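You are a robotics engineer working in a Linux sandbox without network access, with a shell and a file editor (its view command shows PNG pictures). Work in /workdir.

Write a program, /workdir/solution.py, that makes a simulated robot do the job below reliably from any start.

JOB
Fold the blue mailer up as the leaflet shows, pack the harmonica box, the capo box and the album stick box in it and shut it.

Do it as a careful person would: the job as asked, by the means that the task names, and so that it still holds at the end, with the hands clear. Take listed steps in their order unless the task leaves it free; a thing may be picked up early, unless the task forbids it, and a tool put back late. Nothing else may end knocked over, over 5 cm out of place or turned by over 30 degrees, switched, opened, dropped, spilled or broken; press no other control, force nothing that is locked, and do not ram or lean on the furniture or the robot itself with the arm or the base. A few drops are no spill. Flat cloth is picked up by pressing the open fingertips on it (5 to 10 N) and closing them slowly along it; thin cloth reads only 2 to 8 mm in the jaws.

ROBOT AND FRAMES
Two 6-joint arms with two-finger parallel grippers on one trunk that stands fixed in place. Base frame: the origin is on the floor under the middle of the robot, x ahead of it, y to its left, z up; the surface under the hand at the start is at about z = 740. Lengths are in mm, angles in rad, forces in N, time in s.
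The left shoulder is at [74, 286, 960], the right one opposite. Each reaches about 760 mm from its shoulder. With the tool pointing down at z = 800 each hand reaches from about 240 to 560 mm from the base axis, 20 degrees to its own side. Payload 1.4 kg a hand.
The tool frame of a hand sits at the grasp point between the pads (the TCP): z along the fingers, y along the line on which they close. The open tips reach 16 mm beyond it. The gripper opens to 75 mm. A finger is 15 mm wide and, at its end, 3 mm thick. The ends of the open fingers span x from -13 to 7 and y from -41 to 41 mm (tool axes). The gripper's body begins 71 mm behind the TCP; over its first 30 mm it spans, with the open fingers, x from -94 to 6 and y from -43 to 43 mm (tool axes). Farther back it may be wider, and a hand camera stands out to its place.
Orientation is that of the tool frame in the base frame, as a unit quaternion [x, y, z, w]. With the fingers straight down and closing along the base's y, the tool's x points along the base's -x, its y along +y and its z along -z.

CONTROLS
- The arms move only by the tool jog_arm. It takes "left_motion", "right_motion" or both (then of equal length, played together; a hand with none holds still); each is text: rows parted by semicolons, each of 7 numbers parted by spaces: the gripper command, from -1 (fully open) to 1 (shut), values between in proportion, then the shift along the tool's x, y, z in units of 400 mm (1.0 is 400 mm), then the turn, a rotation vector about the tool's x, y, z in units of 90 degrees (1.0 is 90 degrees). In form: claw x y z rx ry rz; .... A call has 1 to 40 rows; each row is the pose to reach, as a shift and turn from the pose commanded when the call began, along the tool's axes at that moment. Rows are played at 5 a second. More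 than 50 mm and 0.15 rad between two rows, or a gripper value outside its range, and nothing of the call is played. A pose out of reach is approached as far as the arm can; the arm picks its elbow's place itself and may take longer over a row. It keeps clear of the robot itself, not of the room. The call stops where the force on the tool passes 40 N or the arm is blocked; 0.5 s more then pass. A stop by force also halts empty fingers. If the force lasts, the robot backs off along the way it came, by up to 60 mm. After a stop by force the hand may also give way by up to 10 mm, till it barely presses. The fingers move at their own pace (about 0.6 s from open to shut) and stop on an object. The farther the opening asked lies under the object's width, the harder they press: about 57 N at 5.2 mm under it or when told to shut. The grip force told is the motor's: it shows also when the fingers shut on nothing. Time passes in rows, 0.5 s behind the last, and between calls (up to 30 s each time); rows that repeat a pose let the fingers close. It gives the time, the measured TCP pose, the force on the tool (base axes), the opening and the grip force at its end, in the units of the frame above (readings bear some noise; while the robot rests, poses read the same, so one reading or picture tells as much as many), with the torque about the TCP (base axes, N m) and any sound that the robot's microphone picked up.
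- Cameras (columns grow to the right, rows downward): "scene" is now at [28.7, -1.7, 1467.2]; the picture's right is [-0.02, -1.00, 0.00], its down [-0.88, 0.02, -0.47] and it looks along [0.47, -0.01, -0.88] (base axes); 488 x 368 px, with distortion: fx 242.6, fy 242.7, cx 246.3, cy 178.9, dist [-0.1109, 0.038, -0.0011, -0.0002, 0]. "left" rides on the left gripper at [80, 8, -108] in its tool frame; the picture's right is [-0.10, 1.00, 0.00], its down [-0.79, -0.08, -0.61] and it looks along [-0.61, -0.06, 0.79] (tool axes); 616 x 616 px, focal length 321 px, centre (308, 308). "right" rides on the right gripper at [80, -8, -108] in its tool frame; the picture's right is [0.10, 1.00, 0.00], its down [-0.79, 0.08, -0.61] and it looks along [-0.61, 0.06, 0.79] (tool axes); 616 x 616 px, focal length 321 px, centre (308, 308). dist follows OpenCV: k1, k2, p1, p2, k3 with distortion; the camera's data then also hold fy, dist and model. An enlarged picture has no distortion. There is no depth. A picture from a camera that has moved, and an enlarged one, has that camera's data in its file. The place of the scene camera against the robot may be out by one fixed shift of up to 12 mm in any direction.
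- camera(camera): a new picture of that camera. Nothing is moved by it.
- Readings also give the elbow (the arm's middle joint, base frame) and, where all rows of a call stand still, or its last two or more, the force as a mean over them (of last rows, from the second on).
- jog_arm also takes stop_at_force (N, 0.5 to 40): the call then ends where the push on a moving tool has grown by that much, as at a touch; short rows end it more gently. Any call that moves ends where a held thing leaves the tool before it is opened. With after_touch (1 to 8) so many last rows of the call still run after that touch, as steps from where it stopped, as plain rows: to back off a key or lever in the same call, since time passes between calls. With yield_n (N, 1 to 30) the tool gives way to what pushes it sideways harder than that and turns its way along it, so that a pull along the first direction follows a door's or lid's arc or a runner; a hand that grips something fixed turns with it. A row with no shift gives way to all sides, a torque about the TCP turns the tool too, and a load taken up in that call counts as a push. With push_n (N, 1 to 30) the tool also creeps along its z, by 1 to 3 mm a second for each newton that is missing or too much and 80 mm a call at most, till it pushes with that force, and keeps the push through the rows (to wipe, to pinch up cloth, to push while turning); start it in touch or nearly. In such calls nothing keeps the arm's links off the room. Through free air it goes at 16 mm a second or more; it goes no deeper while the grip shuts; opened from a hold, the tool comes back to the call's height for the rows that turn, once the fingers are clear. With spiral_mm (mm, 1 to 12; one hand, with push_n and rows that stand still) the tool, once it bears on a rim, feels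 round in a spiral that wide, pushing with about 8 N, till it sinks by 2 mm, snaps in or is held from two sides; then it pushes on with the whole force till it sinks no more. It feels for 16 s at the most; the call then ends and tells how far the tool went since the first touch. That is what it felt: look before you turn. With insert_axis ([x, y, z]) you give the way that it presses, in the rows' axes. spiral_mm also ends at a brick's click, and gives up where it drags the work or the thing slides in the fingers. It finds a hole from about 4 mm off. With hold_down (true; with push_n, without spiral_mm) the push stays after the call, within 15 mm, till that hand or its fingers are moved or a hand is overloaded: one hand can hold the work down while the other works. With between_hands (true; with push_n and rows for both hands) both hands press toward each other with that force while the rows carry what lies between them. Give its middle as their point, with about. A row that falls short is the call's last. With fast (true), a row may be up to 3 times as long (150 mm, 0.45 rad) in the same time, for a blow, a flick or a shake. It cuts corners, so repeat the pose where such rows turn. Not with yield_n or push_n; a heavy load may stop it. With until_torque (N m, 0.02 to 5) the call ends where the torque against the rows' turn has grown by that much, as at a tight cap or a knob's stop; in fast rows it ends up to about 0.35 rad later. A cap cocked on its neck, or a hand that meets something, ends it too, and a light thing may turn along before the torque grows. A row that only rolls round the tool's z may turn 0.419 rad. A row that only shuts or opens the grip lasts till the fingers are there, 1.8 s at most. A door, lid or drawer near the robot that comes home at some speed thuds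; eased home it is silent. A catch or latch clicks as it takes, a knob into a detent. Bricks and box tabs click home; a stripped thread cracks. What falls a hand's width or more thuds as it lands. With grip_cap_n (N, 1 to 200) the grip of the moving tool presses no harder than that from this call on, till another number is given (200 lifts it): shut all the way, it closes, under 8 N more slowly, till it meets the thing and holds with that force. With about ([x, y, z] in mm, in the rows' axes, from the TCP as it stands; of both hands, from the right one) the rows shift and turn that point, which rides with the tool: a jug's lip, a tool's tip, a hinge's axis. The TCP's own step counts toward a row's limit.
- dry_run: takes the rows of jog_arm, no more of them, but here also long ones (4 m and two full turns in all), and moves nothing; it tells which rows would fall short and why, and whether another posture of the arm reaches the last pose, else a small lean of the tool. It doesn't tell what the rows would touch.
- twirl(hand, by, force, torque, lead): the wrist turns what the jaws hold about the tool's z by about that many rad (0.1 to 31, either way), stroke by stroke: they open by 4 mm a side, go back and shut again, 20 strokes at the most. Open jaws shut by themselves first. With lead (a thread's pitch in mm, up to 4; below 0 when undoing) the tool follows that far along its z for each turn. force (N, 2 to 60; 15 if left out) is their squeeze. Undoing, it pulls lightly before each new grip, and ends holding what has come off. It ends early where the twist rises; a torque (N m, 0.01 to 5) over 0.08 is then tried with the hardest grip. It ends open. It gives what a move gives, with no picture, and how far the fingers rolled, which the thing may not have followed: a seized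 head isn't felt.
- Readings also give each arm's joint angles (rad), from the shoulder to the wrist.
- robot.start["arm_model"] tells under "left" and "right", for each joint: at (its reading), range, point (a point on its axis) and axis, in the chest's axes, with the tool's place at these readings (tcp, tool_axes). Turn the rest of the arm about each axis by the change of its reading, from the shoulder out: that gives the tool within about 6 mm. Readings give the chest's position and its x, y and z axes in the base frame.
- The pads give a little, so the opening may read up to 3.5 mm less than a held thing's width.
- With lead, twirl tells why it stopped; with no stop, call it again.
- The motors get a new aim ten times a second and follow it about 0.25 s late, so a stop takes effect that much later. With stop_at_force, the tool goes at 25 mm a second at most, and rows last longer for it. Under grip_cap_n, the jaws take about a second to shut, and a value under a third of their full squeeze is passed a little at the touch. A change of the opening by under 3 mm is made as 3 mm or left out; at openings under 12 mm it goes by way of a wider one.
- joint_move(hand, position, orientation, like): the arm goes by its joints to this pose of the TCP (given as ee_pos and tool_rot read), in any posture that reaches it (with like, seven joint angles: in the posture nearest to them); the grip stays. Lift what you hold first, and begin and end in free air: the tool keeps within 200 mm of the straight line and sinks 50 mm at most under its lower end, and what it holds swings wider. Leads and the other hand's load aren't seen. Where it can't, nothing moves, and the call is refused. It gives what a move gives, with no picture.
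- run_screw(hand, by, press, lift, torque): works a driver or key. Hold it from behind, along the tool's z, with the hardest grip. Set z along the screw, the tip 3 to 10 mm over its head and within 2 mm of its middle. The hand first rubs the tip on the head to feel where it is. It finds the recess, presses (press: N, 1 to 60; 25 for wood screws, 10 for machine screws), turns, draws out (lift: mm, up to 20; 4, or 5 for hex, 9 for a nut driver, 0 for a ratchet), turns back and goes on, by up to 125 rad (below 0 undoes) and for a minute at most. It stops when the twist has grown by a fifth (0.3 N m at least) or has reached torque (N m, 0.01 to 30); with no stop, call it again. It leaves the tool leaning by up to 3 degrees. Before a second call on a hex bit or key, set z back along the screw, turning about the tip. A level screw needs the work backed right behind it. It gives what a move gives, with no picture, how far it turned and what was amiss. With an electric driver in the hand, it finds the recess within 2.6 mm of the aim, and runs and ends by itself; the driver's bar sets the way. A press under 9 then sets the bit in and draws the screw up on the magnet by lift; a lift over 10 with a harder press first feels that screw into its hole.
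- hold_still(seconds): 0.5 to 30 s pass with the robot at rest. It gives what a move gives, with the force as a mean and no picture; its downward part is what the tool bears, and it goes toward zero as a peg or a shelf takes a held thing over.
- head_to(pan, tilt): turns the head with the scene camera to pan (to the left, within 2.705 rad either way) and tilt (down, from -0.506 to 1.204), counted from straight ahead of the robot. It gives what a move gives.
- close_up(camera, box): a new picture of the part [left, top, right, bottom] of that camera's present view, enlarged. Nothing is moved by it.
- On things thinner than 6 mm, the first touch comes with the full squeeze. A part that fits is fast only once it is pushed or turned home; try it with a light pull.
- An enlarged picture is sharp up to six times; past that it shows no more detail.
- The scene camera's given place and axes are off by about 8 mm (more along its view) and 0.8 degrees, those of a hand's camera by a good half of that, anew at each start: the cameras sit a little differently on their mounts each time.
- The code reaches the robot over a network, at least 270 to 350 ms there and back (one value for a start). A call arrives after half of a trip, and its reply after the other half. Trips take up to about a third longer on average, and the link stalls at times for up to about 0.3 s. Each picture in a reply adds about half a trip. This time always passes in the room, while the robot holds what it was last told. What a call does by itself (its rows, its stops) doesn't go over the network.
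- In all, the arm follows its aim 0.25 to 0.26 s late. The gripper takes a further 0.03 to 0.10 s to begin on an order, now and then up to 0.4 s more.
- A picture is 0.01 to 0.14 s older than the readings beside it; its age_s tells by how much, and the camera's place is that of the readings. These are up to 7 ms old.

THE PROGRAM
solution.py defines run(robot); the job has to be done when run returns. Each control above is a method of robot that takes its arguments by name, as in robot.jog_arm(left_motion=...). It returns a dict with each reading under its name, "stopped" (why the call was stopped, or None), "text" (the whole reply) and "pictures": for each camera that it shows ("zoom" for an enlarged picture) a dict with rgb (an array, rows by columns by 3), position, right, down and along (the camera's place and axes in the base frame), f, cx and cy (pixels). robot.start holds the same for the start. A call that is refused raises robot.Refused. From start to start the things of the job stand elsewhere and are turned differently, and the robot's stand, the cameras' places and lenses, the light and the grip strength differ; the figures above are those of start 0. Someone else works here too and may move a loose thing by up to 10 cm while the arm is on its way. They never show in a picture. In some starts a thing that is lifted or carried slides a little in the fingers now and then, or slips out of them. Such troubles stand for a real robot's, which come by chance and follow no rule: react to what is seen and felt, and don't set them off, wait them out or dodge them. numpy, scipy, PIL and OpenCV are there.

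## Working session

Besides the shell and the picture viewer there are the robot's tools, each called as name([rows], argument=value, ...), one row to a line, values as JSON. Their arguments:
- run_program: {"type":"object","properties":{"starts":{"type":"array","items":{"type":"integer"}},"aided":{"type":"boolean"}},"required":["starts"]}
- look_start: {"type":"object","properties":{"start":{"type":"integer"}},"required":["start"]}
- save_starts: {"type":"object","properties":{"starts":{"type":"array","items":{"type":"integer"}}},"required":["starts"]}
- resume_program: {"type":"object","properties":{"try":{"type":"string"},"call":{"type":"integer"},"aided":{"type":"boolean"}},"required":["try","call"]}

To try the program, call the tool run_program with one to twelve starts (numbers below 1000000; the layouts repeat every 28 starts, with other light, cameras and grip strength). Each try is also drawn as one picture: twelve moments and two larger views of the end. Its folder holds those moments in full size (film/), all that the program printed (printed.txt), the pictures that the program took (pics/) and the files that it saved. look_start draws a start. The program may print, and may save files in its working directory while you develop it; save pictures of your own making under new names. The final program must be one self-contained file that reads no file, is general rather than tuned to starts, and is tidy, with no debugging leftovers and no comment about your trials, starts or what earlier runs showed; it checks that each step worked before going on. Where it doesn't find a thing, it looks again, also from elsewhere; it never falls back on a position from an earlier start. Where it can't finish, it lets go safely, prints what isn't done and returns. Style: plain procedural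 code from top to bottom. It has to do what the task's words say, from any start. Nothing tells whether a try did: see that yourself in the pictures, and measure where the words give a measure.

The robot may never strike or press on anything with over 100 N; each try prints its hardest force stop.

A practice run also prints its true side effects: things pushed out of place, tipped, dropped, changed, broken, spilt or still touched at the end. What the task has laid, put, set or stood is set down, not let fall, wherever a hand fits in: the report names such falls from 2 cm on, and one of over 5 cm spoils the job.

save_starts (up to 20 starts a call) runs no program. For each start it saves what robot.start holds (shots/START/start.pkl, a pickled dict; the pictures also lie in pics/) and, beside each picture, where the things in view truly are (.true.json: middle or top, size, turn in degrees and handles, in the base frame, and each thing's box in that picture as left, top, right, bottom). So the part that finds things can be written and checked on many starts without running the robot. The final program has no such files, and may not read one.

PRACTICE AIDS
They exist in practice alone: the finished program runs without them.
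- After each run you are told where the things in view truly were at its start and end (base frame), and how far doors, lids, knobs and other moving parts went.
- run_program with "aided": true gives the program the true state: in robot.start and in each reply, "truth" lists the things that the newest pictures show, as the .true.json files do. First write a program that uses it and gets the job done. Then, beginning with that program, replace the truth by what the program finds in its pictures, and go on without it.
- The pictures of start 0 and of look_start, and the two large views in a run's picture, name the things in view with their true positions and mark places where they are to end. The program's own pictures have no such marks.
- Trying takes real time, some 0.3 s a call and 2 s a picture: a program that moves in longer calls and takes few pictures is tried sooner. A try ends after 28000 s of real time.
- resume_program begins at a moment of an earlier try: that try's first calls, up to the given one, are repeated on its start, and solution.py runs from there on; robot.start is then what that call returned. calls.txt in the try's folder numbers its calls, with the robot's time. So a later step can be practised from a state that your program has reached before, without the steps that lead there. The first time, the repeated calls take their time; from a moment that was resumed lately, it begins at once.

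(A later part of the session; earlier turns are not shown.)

```bash
cd /workdir && ls && cat e.py && cat src/ab_card.py && cat src/c_hands.py
```

```text
build.py
chk.py
dbg.py
e.py
mock.py
mont.py
off.py
old
pics
rect.py
runs
shots
solution.py
src
start0
t.py
tmp
def ear(end,top,m=1):
    t=-1 if end=='front' else 1
    h='right' if m>0 else 'left'
    name=f'{h} {end} ear'
    def E(a,r=45,F=0,lift=0):
        lean=(-90,-44,np.interp(a,[0,60,130],[12,27,38] if t>0 else [24,20,10]))
        off=np.interp(a,[20,90],[8,3])
        p=folded(name,[m*(100+r),t*(59+np.interp(a,[70,135],[28,9])),-off],{end:np.interp(a,[0,30],[STATE['folds'][end],87]),name:a})*[m,1,1]
        return at(p+lift*UP,lean,force=F*np.array([-sin(a),-t*cos(a),-0.3*(a>75)]),mirror=m)
    go_to(**{h:E(-8,85,0,40)})
    move(**{h:[E(-10,75),E(-17,47)]}); settle(h); rp(h,'behind ear')
    STATE['verbose']=(end[0]+'w',h[0]+end[0]+'e')
    follow(4,**{h:[E(a,45,np.clip(a/12,0,2.5)) for a in (5,18,32,46,60,75,90,105,118,130,top,top)]}); STATE['verbose']=0
    call('hold_still',seconds=7)
    move(**{h:[E(110,45,1),E(90),E(70),E(50,50,0,10),at((190,0,70),(-90,-50,20),mirror=m)]}); rp(h,'out')
def side(m=1):
    h='right' if m>0 else 'left'; k=h[0]
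    V=(k+'ow',k+'wt',k+'iw',k+'fe',k+'be','fw','bw')
    S=lambda u,z,T,p,g,F=(0,0,0),v=-8: at((u,v,z),(-90,-T,p),g,-1,F,m)
    go_to(**{h:S(275,70,52,8,40)}); move(**{h:S(262,8,52,8,40)}); settle(h); move(**{h:[S(262,5,52,8,40),S(235,5,52,8,40)]},step=10)
    A=lambda a,F=0,r=131: S(103.3+r*cos(a),1.4+r*sin(a),52,np.interp(a,[10,70],[8,27]),40,F*np.array([-sin(a),0,cos(a)]))
    move(**{h:[A(a,min(a/30,1.2)) for a in (14,28,42,56,70,84,96,108)]},step=12); rp(h,'up')
    call('hold_still',seconds=5)
    move(**{h:[A(90),A(70),A(58),S(215,115,52,27,40),S(215,62,55,25,55)]}); rp(h,'outside')
    mark(k+'up')
    move(**{h:[S(u,62,55,25,55,(-F,0,0)) for u,F in ((170,0),(150,1),(130,1.5),(116,2),(108,2))]},step=12)
    STATE['verbose']=V
    follow(4,**{h:[S(107,z,T,25,g,(-1.5,0,-1)) for z,T,g in ((60,42,58),(56,30,58),(48,24,58),(38,24,58),(30,24,56))]})
    STATE['verbose']=0
    for g,T in ((46,21),(36,16),(27,11),(19,6),(13,2)):
        move(**{h:S(105.5,28,T,25,g)},rest=3,step=3); rp(h,g)
    move(**{h:(S(105.5,28,0,25,9.6)[0],None,0.0)},rest=8,grip_cap_n=25); rp(h,'shut'); snap(60*m,0,50,150)
    move(**{h:(None,None,0.0)},rest=8,grip_cap_n=200); rp(h,'hard')
    mark(k+'squeezed')
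    move(**{h:(None,None,20.0)},rest=4); rp(h,'open'); move(**{h:S(125,30,0,25,65)});  rp(h,'open'); rise(h,height=70); move(**{h:S(220,110,0,25,60)}); rp(h,'away')
def experiment():
    STATE['seen']={'back':72.5,'front':84}
    rise('left',height=12); upd(); bear_down(22,14,left=at((5,-3,CARD),(180,0,30))); upd()
    ear('back',138); upd()
    ear('front',138); upd()
    rise('left',height=12); upd(); bear_down(18,14,left=at((-62,-5,CARD),(180,0,30))); upd()
    mark('ears')
    side()
    snap(30,0,50,190)
    mark('side')


# ---------------------------------------------------------------- the mailer

CARD = 2.8
SIDE_OF = {"left": -1, "right": 1}


def card_panels():
    """Each panel's parent, a point on its crease, the way out from it and its outline on the flat blank."""
    panels = {
        "floor": (None, None, None, [(-103.3, -59), (103.3, -59), (103.3, 59), (-103.3, 59)]),
        "front": ("floor", (0, -59), (0, -1), [(-100.5, -131.8), (100.5, -131.8), (100.5, -59), (-100.5, -59)]),
        "back": ("floor", (0, 59), (0, 1), [(-100.5, 59), (100.5, 59), (100.5, 131.8), (-100.5, 131.8)]),
        "lid": ("back", (0, 131.8), (0, 1), [(-92.3, 131.8), (92.3, 131.8), (92.3, 245.5), (-92.3, 245.5)]),
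        "flap": ("lid", (0, 245.5), (0, 1), [(-87.2, 245.5), (87.2, 245.5), (87.2, 289), (81, 304.5), (65, 310.9),
                                             (-65, 310.9), (-81, 304.5), (-87.2, 289)]),
    }
    for side, s in SIDE_OF.items():
        def mirrored(outline, t=1):
            return [(s * u, t * v) for u, v in outline][::s * t]

        ear = [(100, 62), (151, 62), (154.4, 66), (154.4, 114.2), (130, 127.9), (100, 130)]
        wing = [(92.1, 133.5), (110, 137.8), (125.8, 146.5), (135.9, 155.2), (145.6, 166.6), (155, 181.6), (155, 215.7),
                (92.1, 238.4)]
        panels.update({
            side + " front ear": ("front", (s * 100, -95), (s, 0), mirrored(ear, -1)),
            side + " back ear": ("back", (s * 100, 95), (s, 0), mirrored(ear)),
            side + " outer": ("floor", (s * 103.3, 0), (s, 0),
                              mirrored([(103.3, -60.2), (176.4, -60.2), (176.4, 60.2), (103.3, 60.2)])),
            side + " top": (side + " outer", (s * 176.4, 0), (s, 0),
                            mirrored([(176.4, -56.3), (183.2, -56), (183.2, 56), (176.4, 56.3)])),
            side + " inner": (side + " top", (s * 183.2, 0), (s, 0),
                              mirrored([(183.2, -56), (253.3, -53), (253.3, 53), (183.2, 56)])),
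            side + " wing": ("lid", (s * 92.1, 190), (s, 0), mirrored(wing)),
        })
    return panels


PANELS = card_panels()


def folded(name, points, folds):
    """Where points (u, v, height over the mid-plane) of a panel of the flat blank lie with these folds made."""
    points = np.asarray(points, float)
    while name != "floor":
        parent, crease, out, _ = PANELS[name]
        crease = np.array([*crease, 0.0])
        points = (points - crease) @ turn([out[1], -out[0], 0], folds.get(name, 0.0)).T + crease
        name = parent
    return points + CARD / 2 * UP


# ---------------------------------------------------------------- hand work on the mailer

CREEP = 1.12  # how much farther sliding fingertips go than the card under them


def at(point, lean, grip=0.0, finger=0, force=(0, 0, 0), mirror=1):
    """A waypoint with a fingertip at a point of the mailer's frame.

    `lean` is (camera, tilt, pitch): the azimuth of the hand's camera side, the fingers' tilt from
    straight down toward a quarter turn left of it, and their pitch away from it.  `finger` is 0 for
    the middle between the tips, else +1 for the finger that a positive tilt lowers or -1 for the other.
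    """
    camera, tilt, pitch = lean
    flip = np.array([mirror, 1, 1])
    x = heading(flip * [cos(camera), sin(camera), 0])
    tool = np.column_stack([x, np.cross(-UP, x), -UP]) @ turn([1, 0, 0], mirror * tilt) @ turn([0, 1, 0], -pitch)
    tip = TIP + [0, mirror * finger * (grip / 2 + 1), 0]
    return place(flip * point) - tool @ tip, tool, grip, heading(flip * force)


def raised(waypoint, height):
    return waypoint[0] + height * UP, waypoint[1], waypoint[2], np.zeros(3)


def angles_for(hand, waypoint):
    q, miss = solve(hand, *waypoint[:2])
    if miss > 8:
        raise Trouble(f"a place is out of the {hand} hand's reach")
    return q, waypoint[2]


def go_to(**waypoints):
    travel(**{hand: angles_for(hand, waypoint) for hand, waypoint in waypoints.items()}, rest=0)


def rise(*hands, height=90):
    """Take the pressure off and go straight up."""
    move(**{hand: [raised((*aim(hand), None), 0), raised((*aim(hand), None), height)] for hand in hands}, rest=0)


def park(*hands):
    travel(**{hand: (park_angles(hand), 0.0) for hand in hands})


def bear_down(newtons, height=90, **waypoints):
    """Come down from above and press the fingertips on these places."""
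    go_to(**{hand: raised(w, height) for hand, w in waypoints.items()})
    move(**{hand: raised(w, 9) for hand, w in waypoints.items()})
    settle(*waypoints, within=1.5)
    move(**{hand: [w, (*w[:3], -newtons * UP)] for hand, w in waypoints.items()})


def reaching(hand, spot):
    """A waypoint with the shut fingers on a spot of the room, leaning outward as far as the reach needs."""
    away = (spot - STATE[hand]["point"][0]) * [1, 1, 0]
    across = np.cross(UP, unit(away))
    tool = turn(across, -np.interp(np.linalg.norm(away), [400, 540, 600], [0, 28, 44])) @ axes(-UP, across)
    return spot - tool @ TIP, tool, 0.0, np.zeros(3)


def along_slide(goal, what, beyond=CREEP):
    """What a function gives at each stage of a slide of the mailer to a new pose."""
    start = np.array(STATE["mailer"])
    stages = []
    for share in np.linspace(0, beyond, 2 + int(max(np.abs(goal - start) * [1, 1, 3]) / 20)):
        STATE["mailer"] = start + (goal - start) * share
        stages.append(what())
    STATE["mailer"] = start
    return stages


def slide(goal, **holds):
    """Press the hands on the mailer, each as its function gives, and slide it to a new pose."""
    ways = {hand: along_slide(goal, hold) for hand, hold in holds.items()}
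    bear_down(10, **{hand: way[0] for hand, way in ways.items()})
    for hand, way in ways.items():
        steps = np.diff([p + tool @ TIP for p, tool, _, _ in way], axis=0)
        ways[hand] = [(*w[:3], 10 * (0.45 * step / max(np.linalg.norm(step), 3) - UP)) for w, step in zip(way[1:], steps)]
    follow(6, True, **{hand: way + way[-1:] for hand, way in ways.items()})
    rise(*ways)


def slide_flat(goal, spots):
    """Slide the flat blank by the two of these spots that the hands reach best."""
    track = np.array(along_slide(goal, lambda: place(spots)))
    cost = {}
    for hand in HANDS:
        reach = np.linalg.norm((track - STATE[hand]["point"][0])[..., :2], axis=2)
        cost[hand] = (np.maximum(reach - 470, 0) + 4 * np.maximum(reach - 580, 0) + 4 * np.maximum(290 - reach, 0)
                      + 4 * np.maximum(290 - track[..., 0], 0)).max(0)
    apart = (track[:, :, None, 1] - track[:, None, :, 1]).min(0)
    total = cost["left"][:, None] + cost["right"] + 4 * np.maximum(150 - apart, 0) + 0.3 * np.maximum(300 - apart, 0)
    left, right = np.unravel_index(total.argmin(), total.shape)
    slide(goal, left=lambda: reaching("left", place(spots[left])), right=lambda: reaching("right", place(spots[right])))


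def flip(hand, edge, out, camera, span, top):
    """Pinch a flat panel between its free edge and its face and roll the hand, so that it keeps a bend."""
    way = np.sign(sin(out - camera))
    outward = np.array([cos(out), sin(out), 0])
    edge = np.array([*edge, CARD])

    def rolled(angle, width, foot, grip, newtons):
        middle = edge - outward * foot + (outward * cos(angle) + UP * sin(angle)) * width / 2
        return at(middle, (camera, way * angle, pitch), grip, force=-newtons * UP)

    for pitch in (0, 10, 20, 30):
        if max(solve(hand, *w[:2])[1] for w in (raised(rolled(0, span, span, 0, 0), 60), rolled(top, span, span, 0, 0))) < 2:
            break
    bear_down(20, 60, **{hand: rolled(-2.4, span + 3, span, span + 3, 0)})
    foot = span - 1.5
    move(**{hand: rolled(-2.4, span, foot, 0.0, 20)}, rest=8, grip_cap_n=12)
    for angle in (4, 20, top):
        move(**{hand: rolled(angle, span, foot, 0.0, 20)}, step=2)
        if opening(hand) < span - 14:
            break
    back = max(angle - 33, -2.4)
    move(**{hand: rolled(back, span, foot, 0.0, 20)}, step=4)
    move(**{hand: rolled(back, span, foot, OPEN, 0)}, rest=4, grip_cap_n=200)
    rise(hand)


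def arc(wall, along, radius, angle):
    """A point that swings with a wall of the floor: `along` its crease, `radius` out and `angle` up."""
    _, crease, out, _ = PANELS[wall]
    out = np.array([*out, 0.0])
    return np.array([*crease, CARD / 2]) + along * np.abs(np.cross(UP, out)) + radius * (out * cos(angle) + UP * sin(angle))


def swung(waypoint, wall, angle):
    """A waypoint carried round a wall's crease as if the hand were fixed to the wall."""
    _, crease, out, _ = PANELS[wall]
    pivot, step = place([*crease, CARD / 2]), turn(heading([out[1], -out[0], 0]), angle)
    return pivot + step @ (waypoint[0] - pivot), step @ waypoint[1], waypoint[2], step @ waypoint[3]


def carry(hand, goal, hold):
    """Grip a panel as the function `hold` gives and move the mailer by it to a new pose."""
    way = along_slide(goal, hold, 1.0)
    move(**{hand: (*way[0][:2], 8.0)})
    move(**{hand: (*way[0][:2], 0.0)}, rest=5, grip_cap_n=20)
    if not 0.8 < opening(hand) < 6:
        raise Trouble("the mailer was not gripped")
    move(**{hand: [(*w[:2], 0.0) for w in way[1:]]}, step=15)
    settle(hand, within=2)
    move(**{hand: (None, None, 30.0)}, rest=3, grip_cap_n=200)
    STATE["mailer"] = goal
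```

```bash
cd /workdir && cat src/a_arm.py && cat dbg.py && cat build.py
```

```text
"""Fold the blue mailer, pack the three boxes and shut it.

Lengths are in mm and angles in degrees unless a name says otherwise.  The mailer's
frame has its origin on the table under the middle of the floor panel, u to the
right along its long side, v toward its back wall and z up.
"""
import cv2
import numpy as np
from scipy.ndimage import map_coordinates
from scipy.optimize import least_squares
from scipy.spatial.transform import Rotation

TABLE = 740.0
HANDS = ("left", "right")
JOINTS = [0, 1, 3, 4, 5, 6]
OPEN = 75.0
TIP = np.array([1.0, 0.0, 16.0])
UP = np.array([0.0, 0.0, 1.0])
STIFFNESS = np.array([80.0, 80.0, 80.0, 12.0, 12.0, 12.0])  # N m per rad
STATE = {}


class Trouble(Exception):
    """A step of the job could not be done."""


# ---------------------------------------------------------------- geometry

def unit(v):
    v = np.asarray(v, float)
    return v / np.linalg.norm(v)


def spin(vector):
    """Rotation matrix of a rotation vector in radians."""
    return cv2.Rodrigues(np.asarray(vector, float))[0]


def spin_of(matrix):
    """Rotation vector of a rotation matrix."""
    return Rotation.from_matrix(matrix).as_rotvec()


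def turn(axis, degrees):
    return spin(unit(axis) * np.radians(degrees))


def sin(degrees):
    return np.sin(np.radians(degrees))


def cos(degrees):
    return np.cos(np.radians(degrees))


def axes(pointing, closing):
    """Tool axes with the fingers along `pointing` and the jaws closing along `closing`."""
    z = unit(pointing)
    y = unit(np.asarray(closing, float) - z * np.dot(closing, z))
    return np.column_stack([np.cross(y, z), y, z])


# ---------------------------------------------------------------- the arms

def call(name, **arguments):
    reply = getattr(STATE["robot"], name)(**arguments)
    if "left_ee_pos" in reply:
        STATE["reading"] = reply
    return reply


def joints(hand):
    return np.array(STATE["reading"][hand + "_joint angles"])[JOINTS]


def opening(hand):
    return STATE["reading"][hand + "_opening"]


def set_up_arm(hand, start):
    model = start["arm_model"][hand]
    chest = np.array(start["chest position"])
    axis = np.array(model["axis"])[JOINTS]
    arm = STATE[hand] = {
        "at": np.array(model["at"])[JOINTS],
        "range": np.array(model["range"])[JOINTS],
        "point": np.array(model["point"])[JOINTS] + chest,
        "axis": axis / np.linalg.norm(axis, axis=1)[:, None],
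        "tcp": np.array(model["tcp"]) + chest,
        "tool": Rotation.from_matrix(np.array(model["tool_axes"]).T).as_matrix(),
        "errors": np.zeros(18),
        "play": np.array([4, 19, 11, 13, 12, 10]) / 1000,
        "bias": np.zeros(6),
        "way": np.zeros(6),
        "grip": OPEN,
        "force": np.zeros(3),
        "lags": [],
    }
    arm["goal"] = joints(hand)
    arm["sent"] = joints(hand)


def chain(hand, q):
    """Tool pose, joint points and joint axes as the motors' readings give them."""
    arm = STATE[hand]
    rotation, shift, points, directions = np.eye(3), np.zeros(3), [], []
    for point, axis, angle in zip(arm["point"], arm["axis"], q - arm["at"]):
        points.append(rotation @ point + shift)
        directions.append(rotation @ axis)
        step = spin(axis * angle)
        shift = shift + rotation @ (point - step @ point)
        rotation = rotation @ step
    return rotation @ arm["tcp"] + shift, rotation @ arm["tool"], np.array(points), np.array(directions)


def true_chain(hand, q, errors=None):
    """The same with the arm's calibrated joint offsets and mounting error."""
    errors = STATE[hand]["errors"] if errors is None else errors
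    p, tool, points, directions = chain(hand, q + errors[:6])
    lean, foot = spin(errors[9:12]), points[0]
    return (lean @ (p - foot) + foot + errors[6:9], lean @ tool,
            (points - foot) @ lean.T + foot + errors[6:9], directions @ lean.T)


def pose(hand):
    """Where the tool is now."""
    return true_chain(hand, joints(hand))[:2]


def aim(hand):
    """Where the tool was last asked to be."""
    return true_chain(hand, STATE[hand]["goal"])[:2]


def solve(hand, p, tool, q=None, margin=0.04):
    """Joint angles for a tool pose, and by how many mm they miss it."""
    limits = STATE[hand]["range"]
    low, high = limits[:, 0] + margin, limits[:, 1] - margin
    if q is None:
        q = np.array([0.0, 0.7, 1.2, 0.8, 1.57, 0.0])
    for _ in range(40):
        at, now, points, directions = true_chain(hand, q)
        miss = np.r_[p - at, 100 * spin_of(tool @ now.T)]
        if np.linalg.norm(miss) < 0.05:
            break
        jacobian = np.vstack([np.cross(directions, at - points).T, 100 * directions.T])
        step = np.linalg.solve(jacobian.T @ jacobian + 20 * np.eye(6), jacobian.T @ miss)
        free = ~(((q <= low) & (step < 0)) | ((q >= high) & (step > 0)))
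        if not free.all():
            jacobian = jacobian * free
            step = np.linalg.solve(jacobian.T @ jacobian + 20 * np.eye(6), jacobian.T @ miss)
        if np.abs(step).max() < 1e-4:
            break
        q = np.clip(q + step * min(1, 0.4 / np.abs(step).max()), low, high)
    return q, np.linalg.norm(miss)


def swing(hand, q):
    """Go by the joints; this also tells the robot's own aim afresh."""
    arm = STATE[hand]
    p, tool = chain(hand, q)[:2]
    call("joint_move", hand=hand, position=p.tolist(),
         orientation=Rotation.from_matrix(tool).as_quat().tolist(), like=np.insert(q, 2, 0).tolist())
    arm.update(goal=q.copy(), sent=q.copy(), way=np.zeros(6), force=np.zeros(3))


def send(rows, **options):
    """Play rows of (joint angles, opening) for one hand or both; True if all were played."""
    count = len(next(iter(rows.values())))
    for first in range(0, count, 40):
        motions = {}
        for hand, part in rows.items():
            p0, tool0 = chain(hand, STATE[hand]["sent"])[:2]
            lines = []
            for q, grip in part[first:first + 40]:
                p, tool = chain(hand, q)[:2]
                row = [1 - 2 * grip / OPEN, *(tool0.T @ (p - p0) / 400), *(spin_of(tool0.T @ tool) / (np.pi / 2))]
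                lines.append(" ".join("%.5f" % x for x in row))
            motions[hand + "_motion"] = ";".join(lines)
            STATE[hand].update(sent=q, grip=grip)
        reply = call("jog_arm", **motions, **options)
        if reply["stopped"] or "out of reach" in reply["text"]:
            for hand in rows:
                swing(hand, joints(hand))
            return False
    return True


def levers(hand, q):
    """How far the fingertips go for each radian of each joint, and the joints' axes."""
    p, tool, points, directions = true_chain(hand, q)
    return np.cross(directions, p + tool @ TIP - points), directions


def strain(hand, q, force):
    """How far the joints' aims must lie beyond them for the fingertips to give this force.

    The force is cut down where the tool would trail its aim so far that the arm counts as blocked.
    """
    if not force.any():
        return np.zeros(6)
    lever, directions = levers(hand, q)
    give = lever @ force / 1000 / STIFFNESS
    return give * min(1, 0.28 / np.linalg.norm(give @ directions))


def play(paths, rest=2, **options):
    """Follow paths of (joint angles, opening, force), leading each joint by its friction play."""
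    aims = {}
    for hand, path in paths.items():
        arm = STATE[hand]
        aims[hand] = [(arm["sent"], arm["grip"])]
        for q, grip, force in path:
            way = np.clip(arm["way"] + (q - arm["goal"]) / 0.002, -1, 1)
            led = q + strain(hand, q, force) + way * arm["play"] + arm["bias"]
            aims[hand].append((np.clip(led, arm["range"][:, 0] + 0.01, arm["range"][:, 1] - 0.01), grip))
            arm.update(goal=q, way=way, force=force)
    rows = {hand: [] for hand in paths}
    for k in range(1, len(next(iter(aims.values())))):
        parts = 1
        for hand in paths:
            (p0, tool0), (p1, tool1) = (chain(hand, aims[hand][i][0])[:2] for i in (k - 1, k))
            need = max(np.linalg.norm(p1 - p0) / 46, np.linalg.norm(spin_of(tool0.T @ tool1)) / 0.14)
            parts = max(parts, int(np.ceil(need)))
        for hand in paths:
            (q0, _), (q1, grip) = aims[hand][k - 1:k + 1]
            rows[hand] += [(q0 + (q1 - q0) * (i + 1) / parts, grip) for i in range(parts)]
    return send({hand: part + part[-1:] * rest for hand, part in rows.items()}, **options)


def move(left=None, right=None, step=35.0, rest=2, **options):
    """Go in straight lines through waypoints (place, axes, opening, force); None keeps a value."""
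    ways = {hand: way if isinstance(way, list) else [way]
            for hand, way in zip(HANDS, (left, right)) if way is not None}
    last = {hand: (*aim(hand), STATE[hand]["grip"], STATE[hand]["force"]) for hand in ways}
    angles = {hand: STATE[hand]["goal"] for hand in ways}
    paths = {hand: [] for hand in ways}
    for k in range(max(len(way) for way in ways.values())):
        ahead, count = {}, 1
        for hand, way in ways.items():
            given = (*way[min(k, len(way) - 1)], None, None, None)
            ahead[hand] = [old if new is None else new for old, new in zip(last[hand], given)]
            shift = np.linalg.norm(ahead[hand][0] - last[hand][0])
            twist = np.linalg.norm(spin_of(last[hand][1].T @ ahead[hand][1]))
            press = np.linalg.norm(ahead[hand][3] - last[hand][3])
            count = max(count, int(np.ceil(max(shift / step, twist / 0.115, press / 4) - 0.02)))
        for hand in ways:
            (p0, tool0, _, force0), (p1, tool1, grip, force1) = last[hand], ahead[hand]
            twist = spin_of(tool0.T @ tool1)
            for share in np.arange(1, count + 1) / count:
                angles[hand], miss = solve(hand, p0 + (p1 - p0) * share, tool0 @ spin(twist * share), angles[hand])
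                STATE["miss"] = max(STATE.get("miss", 0), miss)
                paths[hand].append((angles[hand], min(grip, OPEN), force0 + (force1 - force0) * share))
        last = ahead
    return play(paths, rest, **options)


def lack(hand):
    """How far the fingertips are short of their aim."""
    (p, tool), (p_aim, tool_aim) = pose(hand), aim(hand)
    return p_aim - p + (tool_aim - tool) @ TIP


def follow(most=8.0, level=False, **ways):
    """Go through waypoints against a resistance, adding the force that it turns out to need.

    `most` limits that force; with `level` the push downward is left as it is given.
    """
    mask = np.array([1, 1, not level])
    extra = {hand: np.zeros(3) for hand in ways}
    for stage in zip(*ways.values()):
        if not move(**{hand: (*w[:3], w[3] + extra[hand]) for hand, w in zip(ways, stage)}, step=14, rest=1):
            return False
        for hand in ways:
            lever = levers(hand, STATE[hand]["goal"])[0]
            give = lever.T @ (lever / STIFFNESS[:, None]) / 1000
            extra[hand] += 0.7 * mask * np.linalg.solve(give + 0.5 * np.eye(3), mask * lack(hand))
            extra[hand] *= min(1, most / (np.linalg.norm(extra[hand]) + 1e-9))
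    return True


def travel(left=None, right=None, rest=2):
    """Go by the joints to (joint angles, opening), both hands together."""
    goals = {hand: goal for hand, goal in zip(HANDS, (left, right)) if goal is not None}
    count = 1 + int(max(np.abs(q - STATE[hand]["goal"]).max() for hand, (q, _) in goals.items()) / 0.09)
    return play({hand: [(STATE[hand]["goal"] + (q - STATE[hand]["goal"]) * (i + 1) / count, grip, np.zeros(3))
                        for i in range(count)] for hand, (q, grip) in goals.items()}, rest)


def settle(*hands, within=1.0, tries=3):
    """In free air, work off what the tools still lack of their aims."""
    for _ in range(tries):
        rows = {}
        for hand in hands:
            arm = STATE[hand]
            (p, tool), (p_aim, tool_aim) = pose(hand), aim(hand)
            if np.linalg.norm(p - p_aim) < within and np.linalg.norm(spin_of(tool.T @ tool_aim)) < 0.02 * within:
                continue
            lack = arm["goal"] - joints(hand)
            way = np.where(np.abs(lack) > 0.0012, np.sign(lack), arm["way"])
            onward = way * arm["way"] > 0.5
            led = np.where(onward, arm["sent"] + lack * (np.abs(lack) > 0.0012),
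                           arm["goal"] + 0.9 * way * arm["play"] + arm["bias"])
            arm["way"] = way
            led = arm["sent"] + np.clip(led - arm["sent"], -0.04, 0.04)
            rows[hand] = [(np.clip(led, arm["range"][:, 0] + 0.01, arm["range"][:, 1] - 0.01), arm["grip"])] * 2
        if not rows:
            return
        send(rows)


def note_lag(hand):
    """Learn the joints' friction play from where a free move has come to rest."""
    arm = STATE[hand]
    arm["lags"].append((arm["way"].copy(), arm["sent"] - joints(hand)))
    way, lag = (np.array(column) for column in zip(*arm["lags"]))
    for j in range(6):
        used = np.abs(way[:, j]) > 0.99
        rows = np.vstack([np.column_stack([way[used, j], np.ones(used.sum())]), [[0.5, 0], [0, 0.7]]])
        fit = np.linalg.lstsq(rows, np.r_[lag[used, j], 0.5 * arm["play"][j], 0], rcond=None)[0]
        arm["play"][j], arm["bias"][j] = np.clip(fit, [0, -0.012], [0.04, 0.012])


def park_angles(hand):
    return np.array([-0.65, 0.15, 1.6, 1.3, 1.57, -0.5])


# ======== practice only
import pickle, base64, zlib, traceback, time
np.set_printoptions(precision=1, suppress=True, linewidth=220)
DBG = {'n': 0, 'out': [], 'truth': {}, 'log': [], 'views': []}
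_call = call
def say(*a):
    DBG['out'].append(f"[{DBG['n']}] " + ' '.join(('%.1f' % x if isinstance(x, (float, np.floating)) else str(x)) for x in a))
def call(name, **kw):
    r = _call(name, **kw); DBG['n'] += 1
    if r.get('truth'): DBG['truth'] = {t['name']: t for t in r['truth']}
    for l in r['text'].split('\n'):
        if not l.startswith(('left_', 'right_', 'chest', 'head', 'clock', 'taken', 'left joints', 'right joints','stops so far')) and name not in ('close_up', 'camera'): say('  >>', l[:200])
    if r.get('stopped'): say('  >> STOP', r['stopped'])
    DBG['log'].append((DBG['n'], name, {h: (joints(h), STATE[h]['sent'], STATE[h]['goal'], opening(h)) for h in HANDS if h in STATE}, r.get('truth'), STATE.get('mailer')))
    return r
_scene_view, _hand_view = scene_view, hand_view
def keep(v):
    ok, b = cv2.imencode('.png', v['rgb'])
    DBG['views'].append(dict({k: x for k, x in v.items() if k != 'rgb'}, png=b, n=DBG['n'], truth=dict(DBG['truth']), mailer=np.array(STATE.get('mailer', 0)), folds=dict(STATE.get('folds', {})), arms={h: (true_chain(h, joints(h)), opening(h)) for h in HANDS}))
    return v
def scene_view(points=None): return keep(_scene_view(points))
def hand_view(hand): return keep(_hand_view(hand))
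def local(p):
    x, y, yaw = STATE['mailer']; return (np.asarray(p, float) - [x, y, TABLE]) @ turn(UP, yaw)
def true_mailer():
    T = DBG['truth']
    if 'blue mailer' not in T: return None
    b = T['blue mailer']; m = np.array([b['centre'][0], b['centre'][1], b['yaw']])
    if 'true0' not in STATE: STATE['true0'] = (m, np.array(STATE['mailer']))
    t0, m0 = STATE['true0']
    d = turn(UP, m0[2] - t0[2])[:2, :2] @ (m[:2] - t0[:2])
    return np.r_[m0[:2] + d, m0[2] + m[2] - t0[2]]
def ang(only=None):
    T = DBG['truth']; s = ' '.join(f"{k}={t['now']:.0f}" for k, t in sorted((''.join(w[0] for w in n[12:].split()), t) for n, t in T.items() if 'now' in t) if abs(t['now']) > 0.5 and (only is None or k in only))
    m = true_mailer()
    if m is not None:
        b = T['blue mailer']; d = np.r_[local([m[0], m[1], 0])[:2], m[2] - STATE['mailer'][2]]
        if np.abs(d).max() > 1.4 or b['tilt']: s += f" | off {d.round().astype(int)} tilt {b['tilt']} z{b['centre'][2]:.0f}"
    return s
def tip(h):
    p, R = pose(h); return local(p + R @ TIP)
def rp(h, *tag):
    p, R = pose(h); pa, Ra = aim(h); r = STATE['reading']
    F = np.array(r.get(h + '_mean force', r[h + '_ft_force'])) @ turn(UP, STATE['mailer'][2])
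    m = STATE.pop('miss', 0)
    say(*tag, h[0], 'tip', tip(h), 'err', local(p + R @ TIP) - local(pa + Ra @ TIP), 'F', F.round().astype(int), f"op {opening(h):.0f}", ('MISS %.0f' % m) if m > 1 else '', '|', ang())
def mark(name):
    st = {k: v for k, v in STATE.items() if k not in ('robot', 'reading')}
    st['scene'] = {k: v for k, v in st['scene'].items() if k != 'rgb'}
    pickle.dump((DBG['n'], st), open(f'mark_{name}.pkl', 'wb')); say('MARK', name)
def snap(u=0, v=0, z=30, r=130):
    return scene_view(place([[u + a * r, v + b * r * .7, z] for a in (-1, 1) for b in (-1, 1)]))
def run(robot):
    try:
        if RESUME:
            DBG['n'], st = pickle.loads(zlib.decompress(base64.b64decode(RESUME)))
            STATE.clear(); STATE.update(st); STATE.update(robot=robot, reading=robot.start)
            for h in HANDS: STATE[h].setdefault('force',np.zeros(3))
            call('hold_still', seconds=0.5)
        else:
            begin(robot)
        experiment()
    except BaseException:
        say(traceback.format_exc()); print(traceback.format_exc()[-600:])
    finally:
        open('out.txt', 'w').write('\n'.join(DBG['out']) + '\n')
        pickle.dump((DBG['log'], DBG['views']), open('log.pkl', 'wb'))
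def ftip(h,f):
    p,R=pose(h); return local(p+R@(TIP+[0,f*(opening(h)/2+1),0]))
def upd():
    m=true_mailer()
    if m is not None: STATE['mailer']=m
def now(n): return DBG['truth'].get('blue mailer '+n,{}).get('now',-99)
_rise=rise
def rise(*hands,**k):
    if STATE.get('verbose'):
        for h in hands: rp(h,'before rise')
    _rise(*hands,**k)

_lack=lack
def lack(h):
    l=_lack(h)
    if STATE.get('verbose'):
        say('   ',h[0],'tip',tip(h).round().astype(int),'lack',(l@turn(UP,STATE['mailer'][2])).round().astype(int),'ff',STATE[h]['force']@turn(UP,STATE['mailer'][2]),'op %.0f'%opening(h),ang(STATE['verbose']) if h==STATE.get('vh',h) else '')
    return l
FN={'front wall':'front','back wall':'back','lid':'lid','tuck flap':'flap'}
for _s in ('left','right'):
    FN.update({f'{_s} front ear':f'{_s} front ear',f'{_s} back ear':f'{_s} back ear',f'{_s} outer wall':f'{_s} outer',f'{_s} wall top':f'{_s} top',f'{_s} inner wall':f'{_s} inner',f'{_s} lid wing':f'{_s} wing'})
_call2=call
def call(name,**kw):
    r=_call2(name,**kw)
    for t in r.get('truth') or []:
        if 'now' in t and t['name'][12:] in FN: STATE.setdefault('seen',{})[FN[t['name'][12:]]]=t['now']
    return r
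def upd():
    m=true_mailer()
    if m is not None: STATE['mailer']=m
    STATE['folds']=dict(STATE.get('seen',{}))
def need(ok,what):
    if not ok: raise Trouble(what)
def ang(only=None):
    T = DBG['truth']; s = ' '.join(f"{k}={t['now']:.0f}" for k, t in sorted((''.join(w[0] for w in n[12:].split()), t) for n, t in T.items() if 'now' in t) if (abs(t['now']) > 2.5 if only is None else k in only))
    m = true_mailer()
    if m is not None:
        b = T['blue mailer']; d = np.r_[local([m[0], m[1], 0])[:2], m[2] - STATE['mailer'][2]]
        if np.abs(d).max() > 1.9 or b['tilt']: s += f" | off {d.round().astype(int)} tilt {b['tilt']}"
    return s
import sys,glob,pickle,zlib,base64
src=''.join(open(f).read() for f in sorted(glob.glob('/workdir/src/*.py')))
if len(sys.argv)>1 and sys.argv[1]!='final':
    res='None'
    if len(sys.argv)>2:
        d=glob.glob(f'/workdir/runs/{sys.argv[2]}*')[0]
        b=open(f'{d}/mark_{sys.argv[3]}.pkl','rb').read()
        res=repr(base64.b64encode(zlib.compress(b)).decode()); print('try',d.split('/')[-1],'call',pickle.loads(b)[0])
    src+=open('/workdir/dbg.py').read()+f'RESUME={res}\n'+open(sys.argv[1]).read()
open('/workdir/solution.py','w').write(src)
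compile(src,'solution.py','exec')
```

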